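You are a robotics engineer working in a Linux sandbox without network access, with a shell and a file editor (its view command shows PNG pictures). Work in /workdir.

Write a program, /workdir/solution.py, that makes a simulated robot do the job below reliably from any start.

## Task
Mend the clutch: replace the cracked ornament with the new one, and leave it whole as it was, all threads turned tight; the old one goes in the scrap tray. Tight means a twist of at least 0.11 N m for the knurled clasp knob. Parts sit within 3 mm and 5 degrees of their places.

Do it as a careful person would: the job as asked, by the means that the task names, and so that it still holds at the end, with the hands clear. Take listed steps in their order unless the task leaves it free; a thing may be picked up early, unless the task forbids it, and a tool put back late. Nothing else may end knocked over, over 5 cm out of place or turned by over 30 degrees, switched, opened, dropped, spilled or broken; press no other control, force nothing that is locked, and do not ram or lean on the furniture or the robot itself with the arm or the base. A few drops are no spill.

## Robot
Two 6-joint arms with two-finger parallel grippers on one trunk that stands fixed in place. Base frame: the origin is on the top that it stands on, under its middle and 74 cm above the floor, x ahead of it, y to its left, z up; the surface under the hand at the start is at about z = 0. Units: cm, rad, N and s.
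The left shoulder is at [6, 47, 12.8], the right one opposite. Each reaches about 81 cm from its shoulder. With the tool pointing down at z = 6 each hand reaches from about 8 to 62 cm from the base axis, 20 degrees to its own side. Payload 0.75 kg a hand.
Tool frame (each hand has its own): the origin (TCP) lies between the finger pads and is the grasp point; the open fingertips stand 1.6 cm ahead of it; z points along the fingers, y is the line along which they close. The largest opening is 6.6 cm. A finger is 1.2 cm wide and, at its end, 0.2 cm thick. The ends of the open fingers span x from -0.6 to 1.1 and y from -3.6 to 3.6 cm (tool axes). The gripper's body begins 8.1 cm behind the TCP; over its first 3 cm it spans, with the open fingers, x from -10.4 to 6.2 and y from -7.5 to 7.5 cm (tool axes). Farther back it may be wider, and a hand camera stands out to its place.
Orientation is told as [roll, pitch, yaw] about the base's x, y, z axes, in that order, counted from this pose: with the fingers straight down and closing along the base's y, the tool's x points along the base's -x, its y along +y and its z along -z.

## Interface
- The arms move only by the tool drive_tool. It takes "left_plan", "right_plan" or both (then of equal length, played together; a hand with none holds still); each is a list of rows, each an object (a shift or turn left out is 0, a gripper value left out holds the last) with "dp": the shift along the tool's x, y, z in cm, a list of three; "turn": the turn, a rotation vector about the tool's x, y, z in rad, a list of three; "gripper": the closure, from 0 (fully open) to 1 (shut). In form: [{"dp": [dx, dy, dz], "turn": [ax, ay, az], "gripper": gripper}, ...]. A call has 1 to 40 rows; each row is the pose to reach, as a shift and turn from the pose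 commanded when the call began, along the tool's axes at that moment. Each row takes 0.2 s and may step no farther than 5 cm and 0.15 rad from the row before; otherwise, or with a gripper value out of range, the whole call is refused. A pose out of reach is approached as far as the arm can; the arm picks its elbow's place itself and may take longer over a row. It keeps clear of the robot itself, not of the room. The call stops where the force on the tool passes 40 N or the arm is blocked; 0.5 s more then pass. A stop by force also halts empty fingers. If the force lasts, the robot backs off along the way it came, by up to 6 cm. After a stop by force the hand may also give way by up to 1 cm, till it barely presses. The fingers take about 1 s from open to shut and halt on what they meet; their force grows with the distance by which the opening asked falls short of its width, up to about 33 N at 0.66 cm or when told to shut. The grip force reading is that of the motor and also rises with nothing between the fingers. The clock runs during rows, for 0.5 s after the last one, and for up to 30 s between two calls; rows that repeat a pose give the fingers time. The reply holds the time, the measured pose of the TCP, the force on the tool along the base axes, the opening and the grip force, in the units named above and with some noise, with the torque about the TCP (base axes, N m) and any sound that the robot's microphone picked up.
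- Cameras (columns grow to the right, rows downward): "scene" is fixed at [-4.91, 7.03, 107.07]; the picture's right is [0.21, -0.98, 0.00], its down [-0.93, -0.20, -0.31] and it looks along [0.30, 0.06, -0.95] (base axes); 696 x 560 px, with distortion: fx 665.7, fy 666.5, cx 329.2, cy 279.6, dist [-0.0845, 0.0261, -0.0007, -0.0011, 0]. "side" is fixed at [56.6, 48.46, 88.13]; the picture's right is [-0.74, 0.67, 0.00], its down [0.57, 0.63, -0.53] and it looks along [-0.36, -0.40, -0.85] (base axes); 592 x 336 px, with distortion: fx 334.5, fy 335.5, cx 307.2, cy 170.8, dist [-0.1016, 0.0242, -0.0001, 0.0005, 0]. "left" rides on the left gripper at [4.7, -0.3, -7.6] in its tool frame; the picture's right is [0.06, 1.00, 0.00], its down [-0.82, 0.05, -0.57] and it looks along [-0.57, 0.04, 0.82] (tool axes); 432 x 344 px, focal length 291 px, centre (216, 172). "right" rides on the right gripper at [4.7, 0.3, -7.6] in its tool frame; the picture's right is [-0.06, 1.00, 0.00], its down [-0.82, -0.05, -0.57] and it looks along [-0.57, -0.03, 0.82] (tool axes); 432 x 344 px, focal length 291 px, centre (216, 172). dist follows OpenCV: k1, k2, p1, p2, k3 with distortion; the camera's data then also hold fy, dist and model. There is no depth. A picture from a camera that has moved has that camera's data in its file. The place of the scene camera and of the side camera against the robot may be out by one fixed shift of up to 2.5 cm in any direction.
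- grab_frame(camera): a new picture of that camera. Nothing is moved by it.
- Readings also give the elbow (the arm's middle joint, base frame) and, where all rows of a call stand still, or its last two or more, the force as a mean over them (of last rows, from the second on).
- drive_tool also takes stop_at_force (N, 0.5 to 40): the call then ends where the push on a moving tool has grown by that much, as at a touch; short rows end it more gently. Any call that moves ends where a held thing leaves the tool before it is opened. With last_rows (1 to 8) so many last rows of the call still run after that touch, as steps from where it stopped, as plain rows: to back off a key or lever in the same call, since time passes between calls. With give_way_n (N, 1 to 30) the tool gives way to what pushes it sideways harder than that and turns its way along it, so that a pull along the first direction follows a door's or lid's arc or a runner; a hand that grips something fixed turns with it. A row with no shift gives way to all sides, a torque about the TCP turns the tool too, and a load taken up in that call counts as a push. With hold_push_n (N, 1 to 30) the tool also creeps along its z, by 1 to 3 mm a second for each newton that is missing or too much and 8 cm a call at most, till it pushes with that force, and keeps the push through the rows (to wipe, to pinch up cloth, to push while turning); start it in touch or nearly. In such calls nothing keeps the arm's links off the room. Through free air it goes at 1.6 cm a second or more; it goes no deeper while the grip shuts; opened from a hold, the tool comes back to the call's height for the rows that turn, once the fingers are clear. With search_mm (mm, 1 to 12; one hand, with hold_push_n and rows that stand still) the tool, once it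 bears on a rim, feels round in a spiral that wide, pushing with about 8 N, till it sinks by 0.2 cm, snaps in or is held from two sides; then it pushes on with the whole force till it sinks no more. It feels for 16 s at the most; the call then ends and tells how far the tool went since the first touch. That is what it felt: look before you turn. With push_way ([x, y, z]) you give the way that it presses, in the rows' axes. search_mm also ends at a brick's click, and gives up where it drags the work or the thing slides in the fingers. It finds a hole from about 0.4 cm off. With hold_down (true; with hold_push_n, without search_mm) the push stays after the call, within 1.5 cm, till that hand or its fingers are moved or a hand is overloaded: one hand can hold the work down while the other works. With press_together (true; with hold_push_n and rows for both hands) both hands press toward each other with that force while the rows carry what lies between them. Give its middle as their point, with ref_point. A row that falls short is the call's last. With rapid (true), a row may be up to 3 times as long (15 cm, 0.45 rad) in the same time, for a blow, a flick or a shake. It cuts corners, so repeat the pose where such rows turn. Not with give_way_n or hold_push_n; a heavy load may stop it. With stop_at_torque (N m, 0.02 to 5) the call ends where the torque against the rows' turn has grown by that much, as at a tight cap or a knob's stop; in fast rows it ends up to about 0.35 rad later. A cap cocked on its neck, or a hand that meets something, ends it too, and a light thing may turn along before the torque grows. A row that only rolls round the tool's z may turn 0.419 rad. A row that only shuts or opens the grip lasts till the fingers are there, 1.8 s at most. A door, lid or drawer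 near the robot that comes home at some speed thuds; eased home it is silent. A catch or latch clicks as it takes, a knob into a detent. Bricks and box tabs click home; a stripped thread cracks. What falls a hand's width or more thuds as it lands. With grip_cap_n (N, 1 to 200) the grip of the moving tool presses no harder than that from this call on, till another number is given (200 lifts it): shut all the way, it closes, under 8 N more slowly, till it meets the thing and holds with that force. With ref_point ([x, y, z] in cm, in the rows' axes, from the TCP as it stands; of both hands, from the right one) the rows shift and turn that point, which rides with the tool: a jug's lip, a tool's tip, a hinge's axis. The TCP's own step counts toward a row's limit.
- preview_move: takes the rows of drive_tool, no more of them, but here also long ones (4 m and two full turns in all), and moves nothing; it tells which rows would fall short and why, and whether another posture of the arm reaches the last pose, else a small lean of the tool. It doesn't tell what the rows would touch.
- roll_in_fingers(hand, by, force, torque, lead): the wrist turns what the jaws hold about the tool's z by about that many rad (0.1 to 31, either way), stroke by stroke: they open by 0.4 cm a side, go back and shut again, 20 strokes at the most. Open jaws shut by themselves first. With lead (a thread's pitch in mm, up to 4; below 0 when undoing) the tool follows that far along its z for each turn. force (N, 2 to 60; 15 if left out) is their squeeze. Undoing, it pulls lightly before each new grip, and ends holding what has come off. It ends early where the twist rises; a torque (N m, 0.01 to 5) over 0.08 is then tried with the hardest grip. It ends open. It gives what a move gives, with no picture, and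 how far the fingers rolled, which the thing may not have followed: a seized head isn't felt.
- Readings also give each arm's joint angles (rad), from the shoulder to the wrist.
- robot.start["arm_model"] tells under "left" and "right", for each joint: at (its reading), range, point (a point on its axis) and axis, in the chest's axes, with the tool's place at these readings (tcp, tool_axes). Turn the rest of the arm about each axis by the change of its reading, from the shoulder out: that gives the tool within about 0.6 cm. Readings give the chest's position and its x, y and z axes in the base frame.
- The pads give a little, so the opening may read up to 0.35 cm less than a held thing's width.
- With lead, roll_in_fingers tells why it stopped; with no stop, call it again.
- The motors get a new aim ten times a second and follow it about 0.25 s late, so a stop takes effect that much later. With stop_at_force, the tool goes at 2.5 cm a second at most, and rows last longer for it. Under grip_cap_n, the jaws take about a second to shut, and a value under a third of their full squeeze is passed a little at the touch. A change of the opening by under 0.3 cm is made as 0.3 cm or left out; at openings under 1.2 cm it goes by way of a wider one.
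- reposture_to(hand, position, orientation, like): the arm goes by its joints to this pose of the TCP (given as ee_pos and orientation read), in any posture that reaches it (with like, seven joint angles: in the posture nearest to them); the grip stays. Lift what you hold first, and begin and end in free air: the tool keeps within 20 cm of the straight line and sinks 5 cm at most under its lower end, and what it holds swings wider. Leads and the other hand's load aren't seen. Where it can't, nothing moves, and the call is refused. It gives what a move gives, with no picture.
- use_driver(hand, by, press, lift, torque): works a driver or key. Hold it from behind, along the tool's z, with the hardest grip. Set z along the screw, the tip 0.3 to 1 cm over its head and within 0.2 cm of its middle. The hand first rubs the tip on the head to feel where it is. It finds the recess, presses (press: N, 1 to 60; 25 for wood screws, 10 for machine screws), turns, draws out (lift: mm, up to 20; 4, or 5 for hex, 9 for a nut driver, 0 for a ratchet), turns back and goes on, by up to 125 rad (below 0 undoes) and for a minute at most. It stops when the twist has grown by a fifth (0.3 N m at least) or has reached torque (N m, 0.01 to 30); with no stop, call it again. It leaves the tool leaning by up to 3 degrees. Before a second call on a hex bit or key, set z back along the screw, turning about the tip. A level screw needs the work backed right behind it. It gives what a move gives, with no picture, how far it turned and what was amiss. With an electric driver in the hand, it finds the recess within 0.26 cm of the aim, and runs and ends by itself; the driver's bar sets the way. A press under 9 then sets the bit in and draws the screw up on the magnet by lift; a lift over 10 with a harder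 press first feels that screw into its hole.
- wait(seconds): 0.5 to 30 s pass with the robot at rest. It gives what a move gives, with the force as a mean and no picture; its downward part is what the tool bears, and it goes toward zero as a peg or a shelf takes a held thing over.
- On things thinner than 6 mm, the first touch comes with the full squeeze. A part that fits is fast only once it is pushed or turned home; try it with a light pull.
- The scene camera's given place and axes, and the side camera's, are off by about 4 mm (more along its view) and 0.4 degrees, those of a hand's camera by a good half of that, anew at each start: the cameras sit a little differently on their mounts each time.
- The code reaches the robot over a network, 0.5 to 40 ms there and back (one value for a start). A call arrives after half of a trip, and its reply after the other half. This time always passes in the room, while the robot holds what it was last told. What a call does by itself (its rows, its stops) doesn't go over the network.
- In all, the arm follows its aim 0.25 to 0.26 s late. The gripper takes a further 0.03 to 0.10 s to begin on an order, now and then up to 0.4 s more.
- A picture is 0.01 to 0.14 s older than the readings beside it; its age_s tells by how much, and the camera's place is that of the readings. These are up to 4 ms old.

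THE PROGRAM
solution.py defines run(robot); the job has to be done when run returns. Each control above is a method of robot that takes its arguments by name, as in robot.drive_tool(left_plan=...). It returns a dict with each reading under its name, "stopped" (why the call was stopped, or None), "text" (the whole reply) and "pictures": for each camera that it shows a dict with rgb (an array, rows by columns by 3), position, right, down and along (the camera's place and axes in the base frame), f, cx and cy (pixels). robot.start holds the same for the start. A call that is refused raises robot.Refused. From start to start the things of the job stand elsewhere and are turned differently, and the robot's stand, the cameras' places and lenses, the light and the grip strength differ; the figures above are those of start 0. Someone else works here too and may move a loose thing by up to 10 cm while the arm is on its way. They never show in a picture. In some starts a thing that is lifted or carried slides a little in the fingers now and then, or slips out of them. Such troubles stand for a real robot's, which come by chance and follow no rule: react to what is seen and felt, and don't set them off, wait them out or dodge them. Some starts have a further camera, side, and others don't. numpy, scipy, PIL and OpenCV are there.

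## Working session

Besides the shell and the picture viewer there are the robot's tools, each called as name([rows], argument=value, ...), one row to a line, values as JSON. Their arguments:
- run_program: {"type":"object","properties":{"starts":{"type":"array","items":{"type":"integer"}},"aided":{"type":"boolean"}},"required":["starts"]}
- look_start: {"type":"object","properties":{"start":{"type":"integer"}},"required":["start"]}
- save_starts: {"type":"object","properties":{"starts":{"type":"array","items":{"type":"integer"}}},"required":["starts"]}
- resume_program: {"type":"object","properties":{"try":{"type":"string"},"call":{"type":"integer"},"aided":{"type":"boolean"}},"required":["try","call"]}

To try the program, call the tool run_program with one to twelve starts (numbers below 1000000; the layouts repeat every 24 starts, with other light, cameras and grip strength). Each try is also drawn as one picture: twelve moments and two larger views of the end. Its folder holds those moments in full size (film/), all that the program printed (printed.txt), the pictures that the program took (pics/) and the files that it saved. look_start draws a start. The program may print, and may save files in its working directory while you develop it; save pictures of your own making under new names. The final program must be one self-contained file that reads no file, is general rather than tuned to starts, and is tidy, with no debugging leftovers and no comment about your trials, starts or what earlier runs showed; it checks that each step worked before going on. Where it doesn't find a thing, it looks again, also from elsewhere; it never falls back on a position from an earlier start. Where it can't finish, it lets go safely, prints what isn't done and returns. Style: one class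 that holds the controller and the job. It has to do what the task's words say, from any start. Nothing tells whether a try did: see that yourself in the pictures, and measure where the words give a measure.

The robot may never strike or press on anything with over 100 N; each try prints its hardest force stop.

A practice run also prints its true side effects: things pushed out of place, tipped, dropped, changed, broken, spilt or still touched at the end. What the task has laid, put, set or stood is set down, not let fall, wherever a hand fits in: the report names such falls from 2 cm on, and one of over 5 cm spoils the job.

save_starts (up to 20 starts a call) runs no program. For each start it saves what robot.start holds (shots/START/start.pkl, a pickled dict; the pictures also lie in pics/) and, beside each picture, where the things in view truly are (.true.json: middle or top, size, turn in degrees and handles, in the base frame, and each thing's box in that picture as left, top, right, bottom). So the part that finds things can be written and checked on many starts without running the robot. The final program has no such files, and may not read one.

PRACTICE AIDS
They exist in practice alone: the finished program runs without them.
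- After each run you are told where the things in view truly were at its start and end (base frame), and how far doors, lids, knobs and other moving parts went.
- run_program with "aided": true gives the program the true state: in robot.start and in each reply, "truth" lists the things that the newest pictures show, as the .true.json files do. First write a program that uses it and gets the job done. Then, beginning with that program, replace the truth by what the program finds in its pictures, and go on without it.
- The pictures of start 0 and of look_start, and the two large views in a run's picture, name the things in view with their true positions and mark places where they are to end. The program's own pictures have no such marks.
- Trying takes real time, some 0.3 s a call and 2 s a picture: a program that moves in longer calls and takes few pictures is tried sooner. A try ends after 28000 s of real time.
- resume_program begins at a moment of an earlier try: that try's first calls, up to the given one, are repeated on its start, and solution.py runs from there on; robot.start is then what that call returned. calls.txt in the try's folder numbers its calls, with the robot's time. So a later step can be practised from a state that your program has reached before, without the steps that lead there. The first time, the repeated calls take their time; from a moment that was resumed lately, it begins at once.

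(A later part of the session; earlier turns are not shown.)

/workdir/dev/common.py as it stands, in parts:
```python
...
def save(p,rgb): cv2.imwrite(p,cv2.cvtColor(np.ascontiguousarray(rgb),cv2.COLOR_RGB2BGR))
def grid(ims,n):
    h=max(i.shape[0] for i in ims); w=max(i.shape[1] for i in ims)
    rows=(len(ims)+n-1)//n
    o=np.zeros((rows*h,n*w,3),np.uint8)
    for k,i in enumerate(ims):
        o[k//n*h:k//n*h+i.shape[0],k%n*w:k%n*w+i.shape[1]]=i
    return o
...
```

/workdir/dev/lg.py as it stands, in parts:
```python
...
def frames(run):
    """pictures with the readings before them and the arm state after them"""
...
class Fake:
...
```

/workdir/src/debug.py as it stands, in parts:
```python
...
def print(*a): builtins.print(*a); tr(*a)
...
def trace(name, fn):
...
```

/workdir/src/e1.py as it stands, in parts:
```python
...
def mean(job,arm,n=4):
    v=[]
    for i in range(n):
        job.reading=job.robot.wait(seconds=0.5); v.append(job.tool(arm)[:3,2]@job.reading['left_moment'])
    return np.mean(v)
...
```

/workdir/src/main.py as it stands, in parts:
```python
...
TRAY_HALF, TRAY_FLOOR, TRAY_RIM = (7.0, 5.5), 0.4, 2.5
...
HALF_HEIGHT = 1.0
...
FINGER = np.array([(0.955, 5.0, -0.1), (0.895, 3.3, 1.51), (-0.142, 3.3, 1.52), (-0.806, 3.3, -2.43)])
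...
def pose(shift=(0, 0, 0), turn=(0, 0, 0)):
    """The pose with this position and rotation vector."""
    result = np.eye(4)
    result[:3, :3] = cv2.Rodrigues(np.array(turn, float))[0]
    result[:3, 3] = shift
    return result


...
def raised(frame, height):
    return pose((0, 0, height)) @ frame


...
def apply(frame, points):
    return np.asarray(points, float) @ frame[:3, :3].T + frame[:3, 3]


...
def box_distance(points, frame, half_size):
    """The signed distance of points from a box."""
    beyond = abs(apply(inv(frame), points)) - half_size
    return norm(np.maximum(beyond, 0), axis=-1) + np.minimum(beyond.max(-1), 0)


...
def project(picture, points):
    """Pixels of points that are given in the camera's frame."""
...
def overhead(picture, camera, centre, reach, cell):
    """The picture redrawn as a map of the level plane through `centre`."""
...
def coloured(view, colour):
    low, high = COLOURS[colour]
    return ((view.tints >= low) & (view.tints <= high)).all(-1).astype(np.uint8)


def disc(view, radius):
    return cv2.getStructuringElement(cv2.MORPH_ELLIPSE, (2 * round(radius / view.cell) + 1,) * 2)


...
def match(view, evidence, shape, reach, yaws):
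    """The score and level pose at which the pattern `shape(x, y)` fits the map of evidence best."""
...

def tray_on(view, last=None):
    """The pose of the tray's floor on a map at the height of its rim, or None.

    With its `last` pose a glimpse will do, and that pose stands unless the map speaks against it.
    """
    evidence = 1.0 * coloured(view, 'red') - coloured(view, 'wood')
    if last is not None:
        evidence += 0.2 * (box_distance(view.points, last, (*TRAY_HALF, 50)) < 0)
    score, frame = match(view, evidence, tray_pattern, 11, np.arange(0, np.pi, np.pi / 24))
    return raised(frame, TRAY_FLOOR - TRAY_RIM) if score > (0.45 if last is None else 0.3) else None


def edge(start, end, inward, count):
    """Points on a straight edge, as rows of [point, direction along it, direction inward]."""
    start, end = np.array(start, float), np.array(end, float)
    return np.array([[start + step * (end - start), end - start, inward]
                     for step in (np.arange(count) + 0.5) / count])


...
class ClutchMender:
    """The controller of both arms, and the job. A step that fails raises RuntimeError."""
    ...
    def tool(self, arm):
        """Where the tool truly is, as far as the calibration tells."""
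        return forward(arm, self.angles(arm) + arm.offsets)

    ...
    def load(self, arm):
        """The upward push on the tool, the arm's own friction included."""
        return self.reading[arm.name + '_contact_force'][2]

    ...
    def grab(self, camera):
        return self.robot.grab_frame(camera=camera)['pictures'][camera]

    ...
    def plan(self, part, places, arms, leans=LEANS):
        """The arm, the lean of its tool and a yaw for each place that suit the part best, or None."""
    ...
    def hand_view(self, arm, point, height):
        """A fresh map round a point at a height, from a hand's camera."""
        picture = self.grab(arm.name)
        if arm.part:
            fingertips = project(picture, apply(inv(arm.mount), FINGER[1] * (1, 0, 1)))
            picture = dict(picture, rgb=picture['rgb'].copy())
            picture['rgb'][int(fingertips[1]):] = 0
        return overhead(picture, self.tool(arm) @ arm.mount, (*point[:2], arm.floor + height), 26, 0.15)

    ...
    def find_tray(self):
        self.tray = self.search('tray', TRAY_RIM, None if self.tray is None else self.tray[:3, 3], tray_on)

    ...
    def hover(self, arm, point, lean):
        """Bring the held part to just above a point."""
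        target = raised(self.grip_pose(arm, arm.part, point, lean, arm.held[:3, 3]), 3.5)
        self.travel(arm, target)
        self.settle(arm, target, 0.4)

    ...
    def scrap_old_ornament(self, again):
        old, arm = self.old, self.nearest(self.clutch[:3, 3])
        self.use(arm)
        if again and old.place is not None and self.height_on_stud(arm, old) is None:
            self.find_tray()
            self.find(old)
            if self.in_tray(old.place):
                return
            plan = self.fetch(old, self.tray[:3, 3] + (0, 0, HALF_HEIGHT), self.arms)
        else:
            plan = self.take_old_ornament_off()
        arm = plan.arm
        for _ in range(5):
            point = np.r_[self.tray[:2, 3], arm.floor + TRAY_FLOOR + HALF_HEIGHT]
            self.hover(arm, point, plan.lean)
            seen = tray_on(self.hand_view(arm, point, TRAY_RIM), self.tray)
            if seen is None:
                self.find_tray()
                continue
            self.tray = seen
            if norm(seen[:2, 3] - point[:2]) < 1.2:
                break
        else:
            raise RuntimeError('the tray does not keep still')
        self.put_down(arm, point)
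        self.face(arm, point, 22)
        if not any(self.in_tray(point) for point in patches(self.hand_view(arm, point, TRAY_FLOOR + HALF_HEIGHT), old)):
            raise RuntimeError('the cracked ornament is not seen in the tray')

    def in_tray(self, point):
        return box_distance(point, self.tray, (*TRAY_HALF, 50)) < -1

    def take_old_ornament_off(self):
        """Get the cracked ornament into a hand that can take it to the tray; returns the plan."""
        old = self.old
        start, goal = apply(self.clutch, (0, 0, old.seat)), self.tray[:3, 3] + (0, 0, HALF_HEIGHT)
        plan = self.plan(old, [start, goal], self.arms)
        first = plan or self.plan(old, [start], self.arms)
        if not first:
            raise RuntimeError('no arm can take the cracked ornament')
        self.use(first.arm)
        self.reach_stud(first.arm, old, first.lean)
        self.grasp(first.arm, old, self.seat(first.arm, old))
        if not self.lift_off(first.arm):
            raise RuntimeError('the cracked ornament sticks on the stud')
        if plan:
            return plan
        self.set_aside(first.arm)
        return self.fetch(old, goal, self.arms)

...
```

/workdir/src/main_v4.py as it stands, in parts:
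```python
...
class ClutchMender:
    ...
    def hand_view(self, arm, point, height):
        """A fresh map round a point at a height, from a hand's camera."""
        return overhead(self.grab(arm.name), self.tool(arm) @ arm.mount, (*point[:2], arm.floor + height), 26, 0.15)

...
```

run_program(starts=[2,6,9,12,13,18,19,20,23,24,25,27], aided=true)

```text
start 2: the program ran to its end; ended at 457 s after 364 calls; force stops 0; side effects: none; picture: runs/024_start2/film.png
truly, at the start (base frame, cm): ornament middle [40.6, -8.0, 1.0], turned 121.0 degrees; knurled clasp knob middle [29.0, 0.0, 15.1], turned -90.0 degrees; cracked ornament middle [29.0, 0.0, 13.1], turned -90.0 degrees; scrap tray top [28.4, 34.4, 0.4], turned -128.0 degrees; box clutch middle [29.0, 0.0, 8.0], turned -90.0 degrees; scrap tray middle [28.4, 34.4, 1.3], turned -128.0 degrees; leaflet middle [60.1, -3.4, 13.3], turned -75.0 degrees
truly, at the end (base frame, cm): ornament middle [29.0, 0.0, 13.1], turned -33.0 degrees; knurled clasp knob middle [29.0, 0.1, 15.1], turned 12.0 degrees; cracked ornament middle [29.0, 32.9, 1.4], turned -142.0 degrees; scrap tray top [28.4, 34.4, 0.4], turned -128.0 degrees; scrap tray middle [28.4, 34.4, 1.3], turned -128.0 degrees
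Could not take the knob off: the knob slipped out of the fingers.
      !! 87 drive_tool stopped in row 1 (right hand): the held thing left the tool; the commanded pose is now the measured one []
    [339-356 t446] tighten(right) -> 0.15
The clutch is mended.
real 426 cpu 19 sim 456.9

start 6: the program ran to its end; ended at 454 s after 380 calls; force stops 0; side effects: none; picture: runs/024_start6/film.png
truly, at the start (base frame, cm): ornament middle [16.6, -20.5, 1.0], turned 36.0 degrees; knurled clasp knob middle [24.0, 0.0, 15.1], turned -90.0 degrees; cracked ornament middle [24.0, 0.0, 13.1], turned -90.0 degrees; scrap tray top [17.6, 25.8, 0.4], turned -79.0 degrees; box clutch middle [24.0, 0.0, 8.0], turned -90.0 degrees; scrap tray middle [17.6, 25.8, 1.3], turned -79.0 degrees
truly, at the end (base frame, cm): ornament middle [24.0, 0.1, 13.1], turned -31.0 degrees; knurled clasp knob middle [24.0, 0.0, 15.1], turned 139.0 degrees; cracked ornament middle [18.2, 25.6, 1.4], turned -135.0 degrees; scrap tray top [17.6, 25.8, 0.4], turned -79.0 degrees; scrap tray middle [17.6, 25.8, 1.3], turned -79.0 degrees; repair ticket middle [60.4, -33.0, 3.1], turned -90.0 degrees
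    [360-373 t443] tighten(right) -> 0.26
The clutch is mended.
real 428 cpu 19 sim 453.8

start 9: the program ran to its end; ended at 787 s after 649 calls; force stops 0; side effects: none; picture: runs/024_start9/film.png
truly, at the start (base frame, cm): ornament middle [18.8, -4.8, 1.0], turned 50.0 degrees; knurled clasp knob middle [29.0, 0.0, 15.1], turned -90.0 degrees; cracked ornament middle [29.0, 0.0, 13.1], turned -90.0 degrees; scrap tray top [38.7, 32.8, 0.4], turned -83.0 degrees; box clutch middle [29.0, 0.0, 8.0], turned -90.0 degrees; scrap tray middle [38.7, 32.8, 1.3], turned -83.0 degrees; leaflet middle [68.6, 12.5, 13.3], turned -86.0 degrees
truly, at the end (base frame, cm): ornament middle [18.8, -4.8, 1.0], turned 50.0 degrees; knurled clasp knob middle [18.1, 5.4, 1.0], turned -80.0 degrees; cracked ornament middle [29.2, 17.5, 1.0], turned -147.0 degrees; scrap tray top [38.7, 32.8, 0.4], turned -83.0 degrees; scrap tray middle [38.7, 32.8, 1.3], turned -83.0 degrees
Could not put the cracked ornament in the tray: the tray does not keep still.
Could not put the cracked ornament in the tray: the tray does not keep still.
Could not put the cracked ornament in the tray: the tray does not keep still.
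Could not put the cracked ornament in the tray: the tray does not keep still.
Could not put the cracked ornament in the tray: the tray does not keep still.
Could not put the cracked ornament in the tray: the tray does not keep still.
Not done: put the cracked ornament in the tray; fit the new ornament; screw the knob on tight.
real 670 cpu 46 sim 787.0

start 12: the program ran to its end; ended at 442 s after 357 calls; force stops 0; side effects: none; picture: runs/024_start12/film.png
truly, at the start (base frame, cm): ornament middle [15.7, -19.0, 1.0], turned 71.0 degrees; knurled clasp knob middle [29.0, 0.0, 15.1], turned -90.0 degrees; cracked ornament middle [29.0, 0.0, 13.1], turned -90.0 degrees; scrap tray top [21.6, 22.2, 0.4], turned -93.0 degrees; box clutch middle [29.0, 0.0, 8.0], turned -90.0 degrees; scrap tray middle [21.6, 22.2, 1.3], turned -93.0 degrees; leaflet middle [66.4, -2.2, 13.3], turned -92.0 degrees
truly, at the end (base frame, cm): ornament middle [29.0, -0.1, 13.1], turned 4.0 degrees; knurled clasp knob middle [29.0, 0.0, 15.1], turned 54.0 degrees; cracked ornament middle [22.2, 22.2, 1.4], turned -152.0 degrees; scrap tray top [21.6, 22.2, 0.4], turned -93.0 degrees; scrap tray middle [21.6, 22.2, 1.3], turned -93.0 degrees
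    [336-350 t431] tighten(right) -> 0.25
The clutch is mended.
real 413 cpu 18 sim 441.7

start 13: the program ran to its end; ended at 462 s after 389 calls; force stops 0; side effects: none; picture: runs/024_start13/film.png
truly, at the start (base frame, cm): ornament middle [6.4, -16.5, 1.0], turned -71.0 degrees; knurled clasp knob middle [24.0, -10.0, 15.1], turned -90.0 degrees; cracked ornament middle [24.0, -10.0, 13.1], turned -90.0 degrees; scrap tray top [39.6, 17.4, 0.4], turned -72.0 degrees; box clutch middle [24.0, -10.0, 8.0], turned -90.0 degrees; scrap tray middle [39.6, 17.4, 1.3], turned -72.0 degrees; thread spool middle [72.0, 46.0, 2.8], turned -90.0 degrees; repair ticket middle [60.4, -43.0, 3.1], turned -90.0 degrees; leaflet middle [62.3, -1.1, 13.3], turned -92.0 degrees; ribbon reel middle [70.8, 35.0, 1.3], turned -40.0 degrees
truly, at the end (base frame, cm): ornament middle [24.1, -10.0, 13.1], turned -149.0 degrees; knurled clasp knob middle [24.0, -10.0, 15.1], turned -57.0 degrees; cracked ornament middle [40.2, 16.6, 1.4], turned -58.0 degrees; scrap tray top [39.6, 17.4, 0.4], turned -72.0 degrees; box clutch middle [24.0, -10.0, 8.0], turned -91.0 degrees; scrap tray middle [39.6, 17.4, 1.3], turned -72.0 degrees; repair ticket middle [60.4, -43.0, 3.1], turned -90.0 degrees
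    [365-382 t452] tighten(right) -> 0.24
The clutch is mended.
real 439 cpu 18 sim 462.1

start 18: the program ran to its end; ended at 1574 s after 1280 calls; force stops 0; side effects: none; picture: runs/024_start18/film.png
truly, at the start (base frame, cm): ornament middle [33.5, -11.4, 1.0], turned 124.0 degrees; knurled clasp knob middle [24.0, 0.0, 15.1], turned -90.0 degrees; cracked ornament middle [24.0, 0.0, 13.1], turned -90.0 degrees; scrap tray top [40.6, 17.2, 0.4], turned -60.0 degrees; box clutch middle [24.0, 0.0, 8.0], turned -90.0 degrees; scrap tray middle [40.6, 17.2, 1.3], turned -60.0 degrees; leaflet middle [62.2, 7.4, 13.3], turned -93.0 degrees
truly, at the end (base frame, cm): ornament middle [33.5, -11.4, 1.0], turned 124.0 degrees; knurled clasp knob middle [13.5, -2.4, 1.0], turned 140.0 degrees; cracked ornament middle [10.4, -11.2, 1.0], turned -176.0 degrees; scrap tray top [40.6, 17.2, 0.4], turned -60.0 degrees; scrap tray middle [40.6, 17.2, 1.3], turned -60.0 degrees; repair ticket middle [60.4, -33.0, 3.1], turned -90.0 degrees
Could not put the cracked ornament in the tray: the tray does not keep still.
Could not put the cracked ornament in the tray: no arm can take the cracked ornament there.
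Could not put the cracked ornament in the tray: no arm can take the cracked ornament there.
Could not put the cracked ornament in the tray: no arm can take the cracked ornament there.
Could not put the cracked ornament in the tray: no arm can take the cracked ornament there.
Could not put the cracked ornament in the tray: no arm can take the cracked ornament there.
Not done: put the cracked ornament in the tray; fit the new ornament; screw the knob on tight.
real 1163 cpu 167 sim 1574.2

start 19: the program ran to its end; ended at 629 s after 532 calls; force stops 0; side effects: none; picture: runs/024_start19/film.png
truly, at the start (base frame, cm): ornament middle [18.3, -28.3, 1.0], turned -76.0 degrees; knurled clasp knob middle [29.0, 0.0, 15.1], turned -90.0 degrees; cracked ornament middle [29.0, 0.0, 13.1], turned -90.0 degrees; scrap tray top [36.8, 31.1, 0.4], turned -102.0 degrees; box clutch middle [29.0, 0.0, 8.0], turned -90.0 degrees; scrap tray middle [36.8, 31.1, 1.3], turned -102.0 degrees; leaflet middle [58.2, 6.6, 13.3], turned -81.0 degrees
truly, at the end (base frame, cm): ornament middle [29.0, -0.1, 13.1], turned -112.0 degrees; knurled clasp knob middle [29.0, 0.0, 15.1], turned -84.0 degrees; cracked ornament middle [37.8, 29.6, 1.4], turned -141.0 degrees; scrap tray top [36.8, 31.1, 0.4], turned -102.0 degrees; scrap tray middle [36.8, 31.1, 1.3], turned -102.0 degrees
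Could not put the cracked ornament in the tray: the tray does not keep still.
    [510-525 t618] tighten(right) -> 0.22
The clutch is mended.
real 563 cpu 30 sim 628.9

start 20: the program ran to its end; ended at 897 s after 701 calls; force stops 0; side effects: none; picture: runs/024_start20/film.png
truly, at the start (base frame, cm): ornament middle [27.2, -21.2, 1.0], turned -13.0 degrees; knurled clasp knob middle [24.0, 5.0, 15.1], turned -90.0 degrees; cracked ornament middle [24.0, 5.0, 13.1], turned -90.0 degrees; scrap tray top [40.6, 32.2, 0.4], turned -59.0 degrees; box clutch middle [24.0, 5.0, 8.0], turned -90.0 degrees; scrap tray middle [40.6, 32.2, 1.3], turned -59.0 degrees; leaflet middle [64.1, 8.9, 13.3], turned -95.0 degrees
truly, at the end (base frame, cm): ornament middle [27.2, -21.2, 1.0], turned -13.0 degrees; knurled clasp knob middle [9.9, 2.6, 1.0], turned -162.0 degrees; cracked ornament middle [12.5, 12.0, 1.0], turned 120.0 degrees; scrap tray top [40.6, 32.2, 0.4], turned -59.0 degrees; scrap tray middle [40.6, 32.2, 1.3], turned -59.0 degrees; box clutch middle [23.9, 5.1, 8.0], turned -90.0 degrees
      !! 82 drive_tool stopped in row 14 (left hand): the held thing left the tool; the commanded pose is now the measured one []
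Could not take the knob off: the knob slipped out of the fingers.
Could not put the cracked ornament in the tray: the tray does not keep still.
Could not put the cracked ornament in the tray: the tray does not keep still.
Could not put the cracked ornament in the tray: the tray does not keep still.
Could not put the cracked ornament in the tray: the tray does not keep still.
Could not put the cracked ornament in the tray: the tray does not keep still.
Could not put the cracked ornament in the tray: the tray does not keep still.
Not done: put the cracked ornament in the tray; fit the new ornament; screw the knob on tight.
real 750 cpu 53 sim 897.3

start 23: the program ran to its end; ended at 472 s after 389 calls; force stops 0; side effects: none; picture: runs/024_start23/film.png
truly, at the start (base frame, cm): ornament middle [40.5, -1.1, 1.0], turned -132.0 degrees; knurled clasp knob middle [29.0, 0.0, 15.1], turned -90.0 degrees; cracked ornament middle [29.0, 0.0, 13.1], turned -90.0 degrees; scrap tray top [31.4, 30.8, 0.4], turned -72.0 degrees; box clutch middle [29.0, 0.0, 8.0], turned -90.0 degrees; scrap tray middle [31.4, 30.8, 1.3], turned -72.0 degrees; leaflet middle [65.1, 11.2, 13.3], turned -100.0 degrees
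truly, at the end (base frame, cm): ornament middle [29.0, 0.1, 13.1], turned 177.0 degrees; knurled clasp knob middle [29.0, 0.1, 15.1], turned -1.0 degrees; cracked ornament middle [32.7, 31.6, 1.4], turned -144.0 degrees; scrap tray top [31.4, 30.8, 0.4], turned -72.0 degrees; scrap tray middle [31.4, 30.8, 1.3], turned -72.0 degrees
    [366-381 t461] tighten(left) -> 0.23
The clutch is mended.
real 450 cpu 20 sim 472.3

start 24: the program ran to its end; ended at 1751 s after 1318 calls; force stops 0; side effects: none; picture: runs/024_start24/film.png
truly, at the start (base frame, cm): ornament middle [36.8, -8.2, 1.0], turned -28.0 degrees; knurled clasp knob middle [19.0, 10.0, 15.1], turned -90.0 degrees; cracked ornament middle [19.0, 10.0, 13.1], turned -90.0 degrees; scrap tray top [30.2, 29.9, 0.4], turned -72.0 degrees; scrap tray middle [30.2, 29.9, 1.3], turned -72.0 degrees; box clutch middle [19.0, 10.0, 8.0], turned -90.0 degrees; leaflet middle [61.6, 14.7, 13.3], turned -95.0 degrees
truly, at the end (base frame, cm): ornament middle [36.8, -8.2, 1.0], turned -28.0 degrees; knurled clasp knob middle [8.4, 11.3, 1.0], turned -88.0 degrees; cracked ornament middle [28.6, 4.2, 1.0], turned -143.0 degrees; scrap tray top [30.2, 29.9, 0.4], turned -72.0 degrees; scrap tray middle [30.2, 29.9, 1.3], turned -72.0 degrees; box clutch middle [18.9, 10.0, 8.0], turned -90.0 degrees; repair ticket middle [55.4, -23.0, 3.1], turned -90.0 degrees
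Could not put the cracked ornament in the tray: the tray does not keep still.
Could not put the cracked ornament in the tray: no arm can take the cracked ornament there.
Could not put the cracked ornament in the tray: no arm can take the cracked ornament there.
Could not put the cracked ornament in the tray: no arm can take the cracked ornament there.
Could not put the cracked ornament in the tray: no arm can take the cracked ornament there.
Could not put the cracked ornament in the tray: no arm can take the cracked ornament there.
Not done: put the cracked ornament in the tray; fit the new ornament; screw the knob on tight.
real 1260 cpu 162 sim 1751.3

start 25: the program ran to its end; ended at 443 s after 373 calls; force stops 0; side effects: none; picture: runs/024_start25/film.png
truly, at the start (base frame, cm): ornament middle [25.2, -13.5, 1.0], turned -37.0 degrees; knurled clasp knob middle [14.0, 5.0, 15.1], turned -90.0 degrees; cracked ornament middle [14.0, 5.0, 13.1], turned -90.0 degrees; scrap tray top [22.6, 26.1, 0.4], turned -96.0 degrees; box clutch middle [14.0, 5.0, 8.0], turned -90.0 degrees; leaflet middle [47.4, 16.1, 13.3], turned -76.0 degrees; scrap tray middle [22.6, 26.1, 1.3], turned -96.0 degrees; ribbon reel middle [60.8, 50.0, 1.3], turned -40.0 degrees; repair ticket middle [50.4, -28.0, 3.1], turned -90.0 degrees
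truly, at the end (base frame, cm): ornament middle [14.0, 5.1, 13.1], turned -125.0 degrees; knurled clasp knob middle [14.0, 5.1, 15.1], turned 91.0 degrees; cracked ornament middle [22.7, 25.8, 1.4], turned -147.0 degrees; scrap tray top [22.6, 26.1, 0.4], turned -96.0 degrees; scrap tray middle [22.6, 26.1, 1.3], turned -96.0 degrees; repair ticket middle [50.4, -28.0, 3.1], turned -90.0 degrees; leaflet middle [47.4, 16.1, 13.3], turned -76.0 degrees; ribbon reel middle [60.8, 50.0, 1.3], turned -40.0 degrees
    [345-366 t434] tighten(left) -> 0.23
The clutch is mended.
real 426 cpu 18 sim 442.9

start 27: the program ran to its end; ended at 568 s after 499 calls; force stops 0; side effects: none; picture: runs/024_start27/film.png
truly, at the start (base frame, cm): ornament middle [38.7, 0.4, 1.0], turned -6.0 degrees; knurled clasp knob middle [29.0, 5.0, 15.1], turned -90.0 degrees; cracked ornament middle [29.0, 5.0, 13.1], turned -90.0 degrees; scrap tray top [22.2, 28.2, 0.4], turned -68.0 degrees; scrap tray middle [22.2, 28.2, 1.3], turned -68.0 degrees; box clutch middle [29.0, 5.0, 8.0], turned -90.0 degrees; leaflet middle [61.2, 11.7, 13.3], turned -98.0 degrees
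truly, at the end (base frame, cm): ornament middle [28.9, 5.1, 13.1], turned -30.0 degrees; knurled clasp knob middle [29.0, 5.1, 15.1], turned 66.0 degrees; cracked ornament middle [22.9, 27.9, 1.4], turned -144.0 degrees; scrap tray top [22.2, 28.2, 0.4], turned -68.0 degrees; scrap tray middle [22.2, 28.2, 1.3], turned -68.0 degrees; box clutch middle [29.0, 5.1, 8.0], turned -91.0 degrees
Could not put the cracked ornament in the tray: the tray does not keep still.
    [449-466 t537] tighten(left) -> 0.07
    [475-491 t558] tighten(left) -> 0.17
The clutch is mended.
real 522 cpu 22 sim 568.5
```

```bash
cd /workdir; for s in 9 18 24; do echo == $s; grep -n "hover(\|find_tray\|scrap_old" runs/024_start$s/trace.txt | head -16 | cut -c1-160; done
```

```text
== 9
9:    [5-5 t7] find_tray() -> None
87:      [77-82 t133] hover(left,[18.56  5.86  1.09],-0.02) -> None
120:    [130-135 t184] hover(left,[39.11 33.01  1.49],0) -> None
124:    [137-139 t188] find_tray() -> None
129:    [140-143 t193] hover(left,[39.1  33.    1.49],0) -> None
133:    [145-147 t197] find_tray() -> None
138:    [148-150 t202] hover(left,[39.1  33.    1.49],0) -> None
142:    [152-154 t206] find_tray() -> None
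147:    [155-157 t211] hover(left,[39.1  33.    1.49],0) -> None
151:    [159-161 t215] find_tray() -> None
156:    [162-165 t221] hover(left,[39.1  33.    1.49],0) -> None
160:    [167-169 t225] find_tray() -> None
161:  [96-169 t225] scrap_old_ornament(False) -> RAISED
168:      [170-172 t231] hover(left,[29.06 18.46  1.09],-0.00) -> None
188:    [195-197 t260] find_tray() -> None
215:    [216-219 t286] hover(left,[39.1  33.    1.49],0) -> None
== 18
9:    [5-5 t8] find_tray() -> None
94:      [108-112 t157] hover(right,[14.28 -2.6   1.2 ],-0.01) -> None
128:    [166-169 t214] hover(left,[40.38 16.6   1.39],0) -> None
132:    [171-173 t219] find_tray() -> None
137:    [174-176 t225] hover(left,[40.3  16.65  1.39],0) -> None
141:    [178-180 t230] find_tray() -> None
146:    [181-185 t237] hover(left,[40.3  16.65  1.39],0) -> None
150:    [187-189 t242] find_tray() -> None
155:    [190-193 t248] hover(left,[40.3  16.65  1.39],0) -> None
159:    [195-197 t253] find_tray() -> None
164:    [198-201 t260] hover(left,[40.3  16.65  1.39],0) -> None
168:    [203-205 t264] find_tray() -> None
169:  [126-205 t264] scrap_old_ornament(False) -> RAISED
176:      [206-211 t275] hover(left,[ 10.08 -11.     0.99],0.01) -> None
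196:    [236-238 t309] find_tray() -> None
378:  [231-436 t540] scrap_old_ornament(True) -> RAISED
== 24
9:    [5-5 t3] find_tray() -> None
84:      [80-85 t127] hover(left,[ 7.62 10.95  1.21],0.01) -> None
117:    [131-135 t176] hover(left,[29.07 29.1   1.61],0) -> None
121:    [137-139 t180] find_tray() -> None
126:    [140-142 t185] hover(left,[29.05 29.1   1.61],0) -> None
130:    [144-146 t189] find_tray() -> None
135:    [147-149 t194] hover(left,[29.05 29.1   1.61],0) -> None
139:    [151-153 t198] find_tray() -> None
144:    [154-156 t203] hover(left,[29.05 29.1   1.61],0) -> None
148:    [158-160 t207] find_tray() -> None
153:    [161-163 t212] hover(left,[29.05 29.1   1.61],0) -> None
157:    [165-167 t216] find_tray() -> None
158:  [98-167 t216] scrap_old_ornament(False) -> RAISED
165:      [168-171 t223] hover(left,[30.72  8.85  1.21],-0.00) -> None
185:    [194-196 t252] find_tray() -> None
381:  [189-395 t510] scrap_old_ornament(True) -> RAISED
```

```bash
cd /workdir/dev; cat > t1.py <<'E'
from lg import *
import glob
ims=[]
for run,n in (('024_start9',136),('024_start18',170),('024_start24',136),('024_start13',None),('024_start6',None)):
    st,F=frames(run)
    tr=open(f'/workdir/runs/{run}/trace.txt').read().split('\n')
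    if n is None:
        l=[x for x in tr if x.startswith('    [') and 'hover(' in x][0]; n=int(l.split('-')[1].split()[0])+1
    f=[f for f in F if f.n==n][0]
    S=pickle.load(open(f'/workdir/runs/{run}/snaps.pkl','rb')); k=max(k for k in S if k<=n); J=pickle.loads(S[k])
    arm=[a for a in J['arms'] if a.name==f.cam][0]
    job=ClutchMender(Fake(st)); vars(job).update(J); job.reading=f.read; job.grab=lambda c:f.p
    v=job.hand_view(arm,job.tray[:3,3],TRAY_RIM)
    ev=1.0*coloured(v,'red')-coloured(v,'wood')
    print(run,n,k,match(v,ev,tray_pattern,11,np.arange(0,np.pi,np.pi/24)), np.median(v.tints.reshape(-1,3),0))
    ims+=[f.p['rgb'],np.dstack([(ev*127+128).astype(np.uint8)]*3)]
save('/tmp/m.png',grid(ims,4))
E
python3 t1.py
```

```text
024_start9 136 136 (0.16648612615615366, array([[-0.131, -0.991,  0.   , 38.211],
       [ 0.991, -0.131,  0.   , 33.161],
       [ 0.   ,  0.   ,  1.   ,  2.593],
       [ 0.   ,  0.   ,  0.   ,  1.   ]])) [ 0.185  0.32  -2.921]
024_start18 170 170 (0.18613778705636744, array([[-0.5  , -0.866,  0.   , 40.081],
       [ 0.866, -0.5  ,  0.   , 17.354],
       [ 0.   ,  0.   ,  1.   ,  2.494],
       [ 0.   ,  0.   ,  0.   ,  1.   ]])) [ 0.185  0.32  -2.921]
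024_start24 136 136 (0.18115155035908467, array([[-0.259, -0.966,  0.   , 29.217],
       [ 0.966, -0.259,  0.   , 30.745],
       [ 0.   ,  0.   ,  1.   ,  2.715],
       [ 0.   ,  0.   ,  0.   ,  1.   ]])) [ 0.185  0.32  -2.921]
024_start13 163 163 (0.21156570285809514, array([[-0.259, -0.966,  0.   , 38.291],
       [ 0.966, -0.259,  0.   , 16.823],
       [ 0.   ,  0.   ,  1.   ,  2.632],
       [ 0.   ,  0.   ,  0.   ,  1.   ]])) [ 0.185  0.32  -2.921]
024_start6 159 159 (0.19715021713685318, array([[-0.259, -0.966,  0.   , 17.395],
       [ 0.966, -0.259,  0.   , 25.586],
       [ 0.   ,  0.   ,  1.   ,  2.553],
       [ 0.   ,  0.   ,  0.   ,  1.   ]])) [ 0.185  0.32  -2.921]
```

View /tmp/m.png

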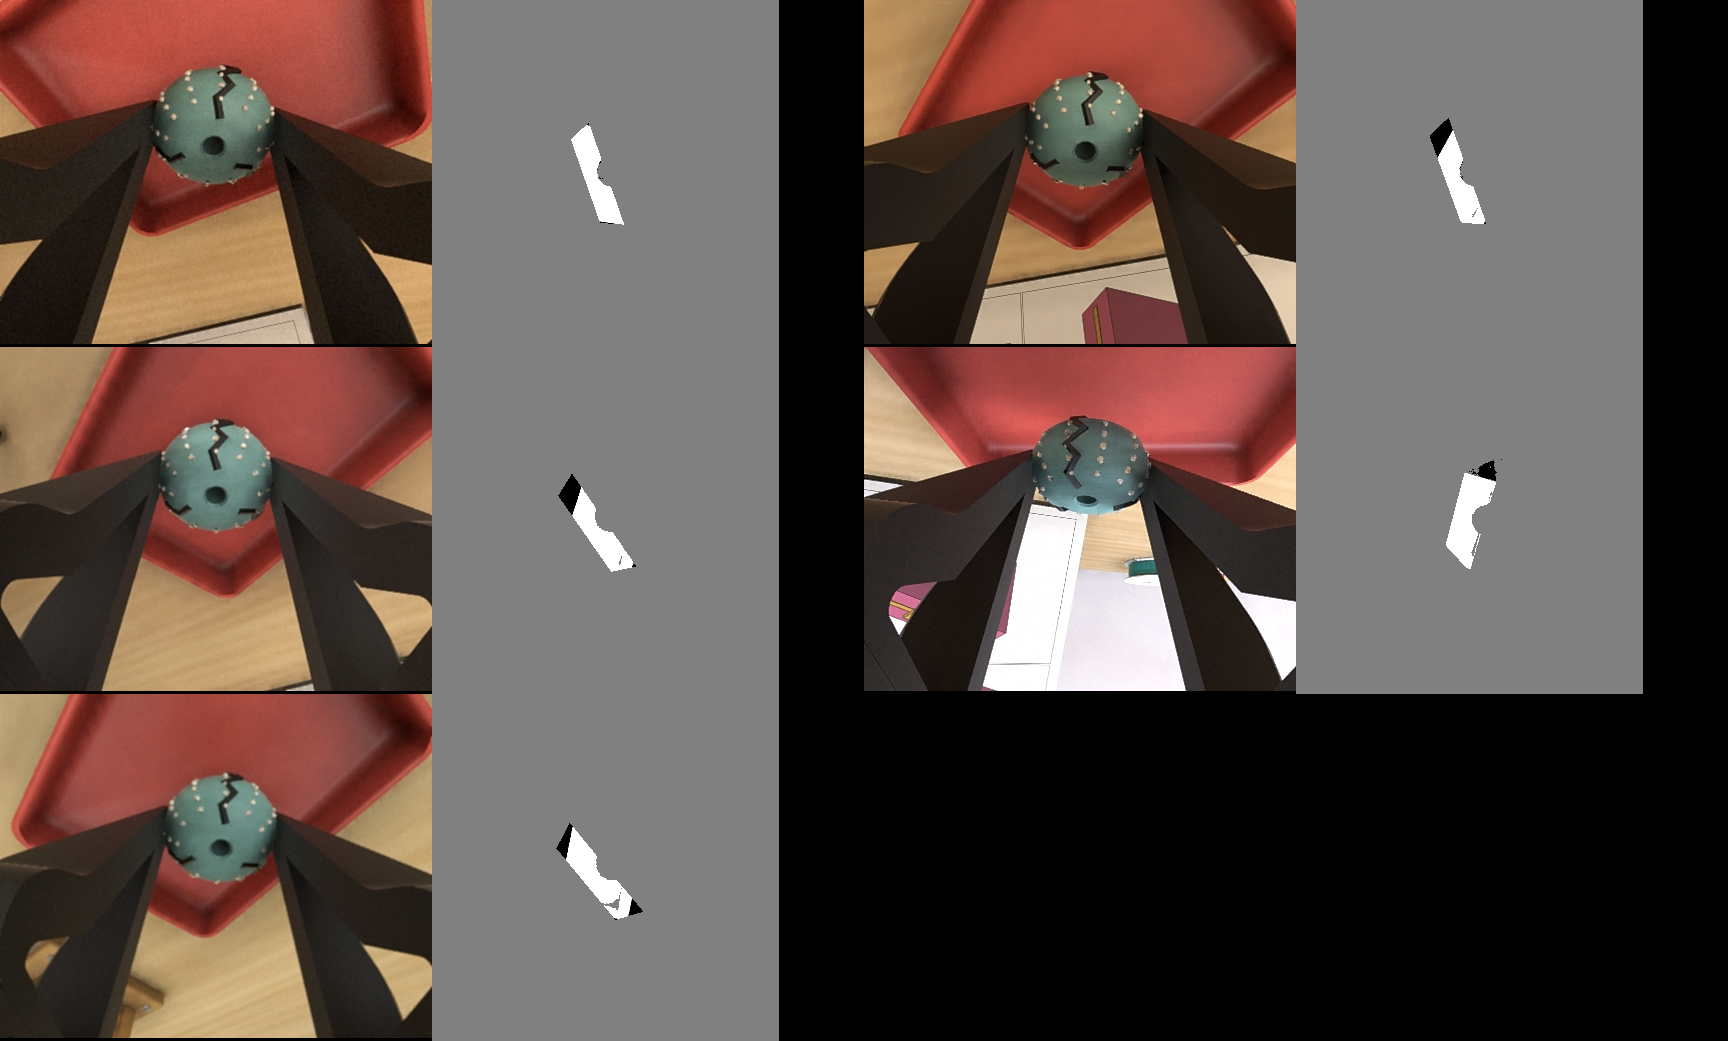

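```bash
cd /workdir; python3 - <<'E'
p='src/main.py'; s=open(p).read()
def rep(a,b):
    global s
    assert s.count(a)==1,(s.count(a),a)
    s=s.replace(a,b)
a=s.index('def tray_on(view'); b=s.index('def edge(')
s=s[:a]+'''def tray_on(view):
    """The pose of the tray's floor on a map at the height of its rim, or None."""
    evidence = 1.0 * coloured(view, 'red') - coloured(view, 'wood')
    score, frame = match(view, evidence, tray_pattern, 11, np.arange(0, np.pi, np.pi / 24))
    return raised(frame, TRAY_FLOOR - TRAY_RIM) if score > 0.45 else None


'''+s[b:]
rep('''        picture = self.grab(arm.name)
        if arm.part:
            fingertips = project(picture, apply(inv(arm.mount), FINGER[1] * (1, 0, 1)))
            picture = dict(picture, rgb=picture['rgb'].copy())
            picture['rgb'][int(fingertips[1]):] = 0
        return overhead(picture, self.tool(arm)''','''        return overhead(self.grab(arm.name), self.tool(arm)''')
rep('''        for _ in range(5):
            point = np.r_[self.tray[:2, 3], arm.floor + TRAY_FLOOR + HALF_HEIGHT]
            self.hover(arm, point, plan.lean)
            seen = tray_on(self.hand_view(arm, point, TRAY_RIM), self.tray)
            if seen is None:
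                self.find_tray()
                continue
            self.tray = seen
            if norm(seen[:2, 3] - point[:2]) < 1.2:
                break
        else:
            raise RuntimeError('the tray does not keep still')
''','''        for margin in (1.2, 1.6, 2.0, 2.4):
            point = np.r_[self.tray[:2, 3], arm.floor + TRAY_FLOOR + HALF_HEIGHT]
            self.hover(arm, point, plan.lean)
            if self.over_tray(arm, margin):
                break
            self.find_tray()
        else:
            raise RuntimeError('the tray does not keep still')
''')
rep('''    def in_tray(self, point):
        return box_distance(point, self.tray, (*TRAY_HALF, 50)) < -1
''','''    def in_tray(self, points, margin=0.5):
        return box_distance(points, self.tray, (*TRAY_HALF, 50)) < -margin

    def over_tray(self, arm, margin):
        """Whether the hand's camera sees the tray, and no bare table, where the tray should be."""
        view = self.hand_view(arm, self.tray[:3, 3], TRAY_RIM)
        inside = self.in_tray(view.points, margin)
        bare = cv2.morphologyEx(coloured(view, 'wood'), cv2.MORPH_OPEN, disc(view, 0.3))
        return bare[inside].mean() < 0.01 and coloured(view, 'red')[inside].mean() > 0.1
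''')
open(p,'w').write(s)
E
cd dev; cat > t2.py <<'E'
from lg import *
import glob,os,re
for run in sorted(glob.glob('/workdir/runs/024_*')+glob.glob('/workdir/runs/019_*')):
    run=os.path.basename(run)
    st,F=frames(run)
    tr=open(f'/workdir/runs/{run}/trace.txt').read().split('\n')
    S=pickle.load(open(f'/workdir/runs/{run}/snaps.pkl','rb'))
    for l in [x for x in tr if x.startswith('    [') and 'hover(' in x][:2]:
        n=int(l.split('-')[1].split()[0])+1
        f=[f for f in F if f.n==n]
        if not f: continue
        f=f[0]; k=max(k for k in S if k<n); J=pickle.loads(S[k])
        arm=[a for a in J['arms'] if a.name==f.cam][0]
        job=ClutchMender(Fake(st)); vars(job).update(J); job.reading=f.read; job.grab=lambda c:f.p
        view=job.hand_view(arm,job.tray[:3,3],TRAY_RIM)
        bare = cv2.morphologyEx(coloured(view, 'wood'), cv2.MORPH_OPEN, disc(view, 0.3))
        o=[]
        for m in (0.5,1.2,2.4):
            inside = job.in_tray(view.points, m); o+=[bare[inside].mean(), coloured(view, 'red')[inside].mean()]
        t0=job.tray; rej=[]
        for d in (3,5):
            r=0
            for a in range(8):
                job.tray=pose((d*np.cos(a*np.pi/4),d*np.sin(a*np.pi/4),0))@t0; r+=not job.over_tray(arm,1.2)
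            rej.append(r)
        print(run,n,np.array(o),'tray',t0[:2,3],'true',f.T['scrap tray']['centre'][:2],'rejects',rej)
E
python3 t2.py
```

```text
019_start11 144 [0.008 0.463 0.    0.477 0.    0.453] tray [22.285 34.192] true [24.2, 35.5] rejects [7, 7]
019_start12 153 [0.016 0.485 0.    0.504 0.    0.473] tray [22.002 23.075] true [21.6, 22.2] rejects [6, 7]
019_start13 170 [0.006 0.509 0.    0.58  0.    0.718] tray [39.845 16.404] true [39.6, 17.4] rejects [5, 6]
019_start13 174 [0.014 0.514 0.004 0.575 0.    0.709] tray [42.245 17.754] true [39.6, 17.4] rejects [5, 5]
019_start14 149 [0.001 0.52  0.    0.523 0.    0.503] tray [21.971 33.876] true [22.8, 34.3] rejects [6, 6]
019_start15 162 [0.    0.466 0.    0.501 0.    0.553] tray [ 18.199 -18.936] true [18.4, -19.5] rejects [5, 5]
019_start17 150 [0.007 0.461 0.    0.529 0.    0.61 ] tray [  2.66  -13.298] true [1.6, -13.6] rejects [5, 5]
019_start17 153 [0.034 0.438 0.023 0.507 0.002 0.657] tray [  1.46  -13.448] true [1.6, -13.6] rejects [6, 6]
019_start2 120 [0.069 0.423 0.016 0.494 0.    0.459] tray [29.323 33.332] true [28.4, 34.4] rejects [7, 7]
019_start2 123 [0.001 0.491 0.    0.508 0.    0.511] tray [28.873 34.832] true [28.4, 34.4] rejects [7, 7]
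019_start22 158 [0.02  0.464 0.    0.495 0.    0.496] tray [31.742 26.644] true [30.8, 27.5] rejects [5, 5]
019_start6 151 [0.01  0.52  0.    0.532 0.    0.496] tray [17.678 25.846] true [17.6, 25.8] rejects [6, 7]
019_start7 161 [0.    0.438 0.    0.438 0.    0.412] tray [ 19.984 -12.724] true [19.7, -13.3] rejects [7, 7]
019_start8 154 [0.008 0.433 0.    0.441 0.    0.454] tray [40.12  22.098] true [40.9, 22.8] rejects [7, 8]
019_start9 136 [0.002 0.504 0.    0.504 0.    0.474] tray [39.034 32.965] true [38.7, 32.8] rejects [5, 5]
024_start12 137 [0.011 0.49  0.    0.502 0.    0.47 ] tray [21.857 22.965] true [21.6, 22.2] rejects [7, 7]
024_start13 163 [0.018 0.496 0.    0.576 0.    0.703] tray [39.941 16.373] true [39.6, 17.4] rejects [5, 6]
024_start18 170 [0.031 0.496 0.024 0.494 0.003 0.456] tray [40.381 16.604] true [40.6, 17.2] rejects [6, 7]
024_start18 177 [0.027 0.493 0.022 0.493 0.004 0.455] tray [40.3  16.65] true [40.6, 17.2] rejects [6, 7]
024_start19 146 [0.046 0.419 0.    0.499 0.    0.535] tray [37.925 29.956] true [36.8, 31.1] rejects [6, 6]
024_start19 154 [0.049 0.413 0.003 0.493 0.    0.516] tray [37.9  29.85] true [36.8, 31.1] rejects [6, 6]
024_start20 140 [0.013 0.479 0.    0.494 0.    0.456] tray [41.278 32.111] true [40.6, 32.2] rejects [6, 7]
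024_start20 149 [0.017 0.483 0.005 0.494 0.    0.46 ] tray [41.2 32.1] true [40.6, 32.2] rejects [6, 7]
024_start23 157 [0.04  0.494 0.    0.535 0.    0.481] tray [31.696 30.89 ] true [31.4, 30.8] rejects [7, 7]
024_start23 165 [0.044 0.491 0.    0.537 0.    0.478] tray [31.75 30.9 ] true [31.4, 30.8] rejects [7, 6]
024_start24 136 [0.007 0.5   0.    0.507 0.    0.465] tray [29.067 29.095] true [30.2, 29.9] rejects [7, 7]
024_start24 143 [0.008 0.495 0.    0.504 0.    0.468] tray [29.05 29.1 ] true [30.2, 29.9] rejects [7, 7]
024_start25 148 [0.002 0.533 0.    0.53  0.    0.494] tray [22.154 25.49 ] true [22.6, 26.1] rejects [7, 7]
024_start27 155 [0.001 0.51  0.    0.507 0.    0.471] tray [23.01  28.151] true [22.2, 28.2] rejects [7, 7]
024_start27 162 [0.005 0.503 0.    0.505 0.    0.477] tray [23.05 28.2 ] true [22.2, 28.2] rejects [7, 7]
024_start6 159 [0.015 0.515 0.    0.531 0.    0.499] tray [17.995 25.736] true [17.6, 25.8] rejects [6, 8]
024_start6 166 [0.01  0.522 0.    0.531 0.    0.495] tray [17.95 25.8 ] true [17.6, 25.8] rejects [6, 8]
024_start9 136 [0.    0.496 0.    0.501 0.    0.495] tray [39.111 33.011] true [38.7, 32.8] rejects [4, 5]
024_start9 144 [0.001 0.5   0.    0.506 0.    0.488] tray [39.1 33. ] true [38.7, 32.8] rejects [3, 3]
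```

```bash
cd /workdir; python3 - <<'E'
p='src/main.py'; s=open(p).read()
def rep(a,b):
    global s
    assert s.count(a)==1,(s.count(a),a)
    s=s.replace(a,b)
a=s.index('    def over_tray'); b=s.index('    def take_old_ornament_off')
s=s[:a]+'''    def over_tray(self, arm, margin):
        """Whether the hand's camera sees the tray within a margin of where it should be."""
        view = self.hand_view(arm, self.tray[:3, 3], TRAY_RIM)
        inside = self.in_tray(view.points, margin)
        outside = self.in_tray(view.points, -margin - 2) & ~self.in_tray(view.points, -margin)
        red, wood = coloured(view, 'red'), coloured(view, 'wood')
        amiss = (wood & inside | red & outside) & (view.tints[..., 2] > -0.7)
        return red[inside].mean() > 0.1 and not cv2.erode(amiss, disc(view, 0.3)).any()

'''+s[b:]
open(p,'w').write(s)
E
cd dev; python3 - <<'E'
s=open('t2.py').read()
s=s.replace("inside = job.in_tray(view.points, m); o+=[bare[inside].mean(), coloured(view, 'red')[inside].mean()]","o+=[job.over_tray(arm,m)]").replace("(0.5,1.2,2.4)","(0.5,1.2,1.6,2.4)")
open('t2.py','w').write(s)
E
python3 t2.py
```

```text
019_start11 144 [ True  True  True  True] tray [22.285 34.192] true [24.2, 35.5] rejects [8, 8]
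019_start12 153 [ True  True  True  True] tray [22.002 23.075] true [21.6, 22.2] rejects [8, 8]
019_start13 170 [ True  True  True  True] tray [39.845 16.404] true [39.6, 17.4] rejects [6, 8]
019_start13 174 [False  True  True  True] tray [42.245 17.754] true [39.6, 17.4] rejects [6, 8]
019_start14 149 [ True  True  True  True] tray [21.971 33.876] true [22.8, 34.3] rejects [8, 8]
019_start15 162 [ True  True  True  True] tray [ 18.199 -18.936] true [18.4, -19.5] rejects [8, 8]
019_start17 150 [ True  True  True  True] tray [  2.66  -13.298] true [1.6, -13.6] rejects [7, 8]
019_start17 153 [False False False  True] tray [  1.46  -13.448] true [1.6, -13.6] rejects [6, 8]
019_start2 120 [False  True  True  True] tray [29.323 33.332] true [28.4, 34.4] rejects [6, 8]
019_start2 123 [ True  True  True  True] tray [28.873 34.832] true [28.4, 34.4] rejects [8, 8]
019_start22 158 [ True  True  True  True] tray [31.742 26.644] true [30.8, 27.5] rejects [7, 8]
019_start6 151 [ True  True  True  True] tray [17.678 25.846] true [17.6, 25.8] rejects [8, 8]
019_start7 161 [ True  True  True  True] tray [ 19.984 -12.724] true [19.7, -13.3] rejects [8, 8]
019_start8 154 [ True  True  True  True] tray [40.12  22.098] true [40.9, 22.8] rejects [8, 8]
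019_start9 136 [ True  True  True  True] tray [39.034 32.965] true [38.7, 32.8] rejects [8, 8]
024_start12 137 [ True  True  True  True] tray [21.857 22.965] true [21.6, 22.2] rejects [8, 8]
024_start13 163 [ True  True  True  True] tray [39.941 16.373] true [39.6, 17.4] rejects [5, 8]
024_start18 170 [ True  True  True  True] tray [40.381 16.604] true [40.6, 17.2] rejects [8, 8]
024_start18 177 [ True  True  True  True] tray [40.3  16.65] true [40.6, 17.2] rejects [8, 8]
024_start19 146 [False  True  True  True] tray [37.925 29.956] true [36.8, 31.1] rejects [6, 8]
024_start19 154 [False  True  True  True] tray [37.9  29.85] true [36.8, 31.1] rejects [6, 8]
024_start20 140 [ True  True  True  True] tray [41.278 32.111] true [40.6, 32.2] rejects [7, 8]
024_start20 149 [ True  True  True  True] tray [41.2 32.1] true [40.6, 32.2] rejects [7, 8]
024_start23 157 [False  True  True  True] tray [31.696 30.89 ] true [31.4, 30.8] rejects [7, 8]
024_start23 165 [False  True  True  True] tray [31.75 30.9 ] true [31.4, 30.8] rejects [7, 8]
024_start24 136 [ True  True  True  True] tray [29.067 29.095] true [30.2, 29.9] rejects [8, 8]
024_start24 143 [ True  True  True  True] tray [29.05 29.1 ] true [30.2, 29.9] rejects [8, 8]
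024_start25 148 [ True  True  True  True] tray [22.154 25.49 ] true [22.6, 26.1] rejects [8, 8]
024_start27 155 [ True  True  True  True] tray [23.01  28.151] true [22.2, 28.2] rejects [8, 8]
024_start27 162 [ True  True  True  True] tray [23.05 28.2 ] true [22.2, 28.2] rejects [8, 8]
024_start6 159 [ True  True  True  True] tray [17.995 25.736] true [17.6, 25.8] rejects [8, 8]
024_start6 166 [ True  True  True  True] tray [17.95 25.8 ] true [17.6, 25.8] rejects [8, 8]
024_start9 136 [ True  True  True  True] tray [39.111 33.011] true [38.7, 32.8] rejects [8, 8]
024_start9 144 [ True  True  True  True] tray [39.1 33. ] true [38.7, 32.8] rejects [8, 8]
```

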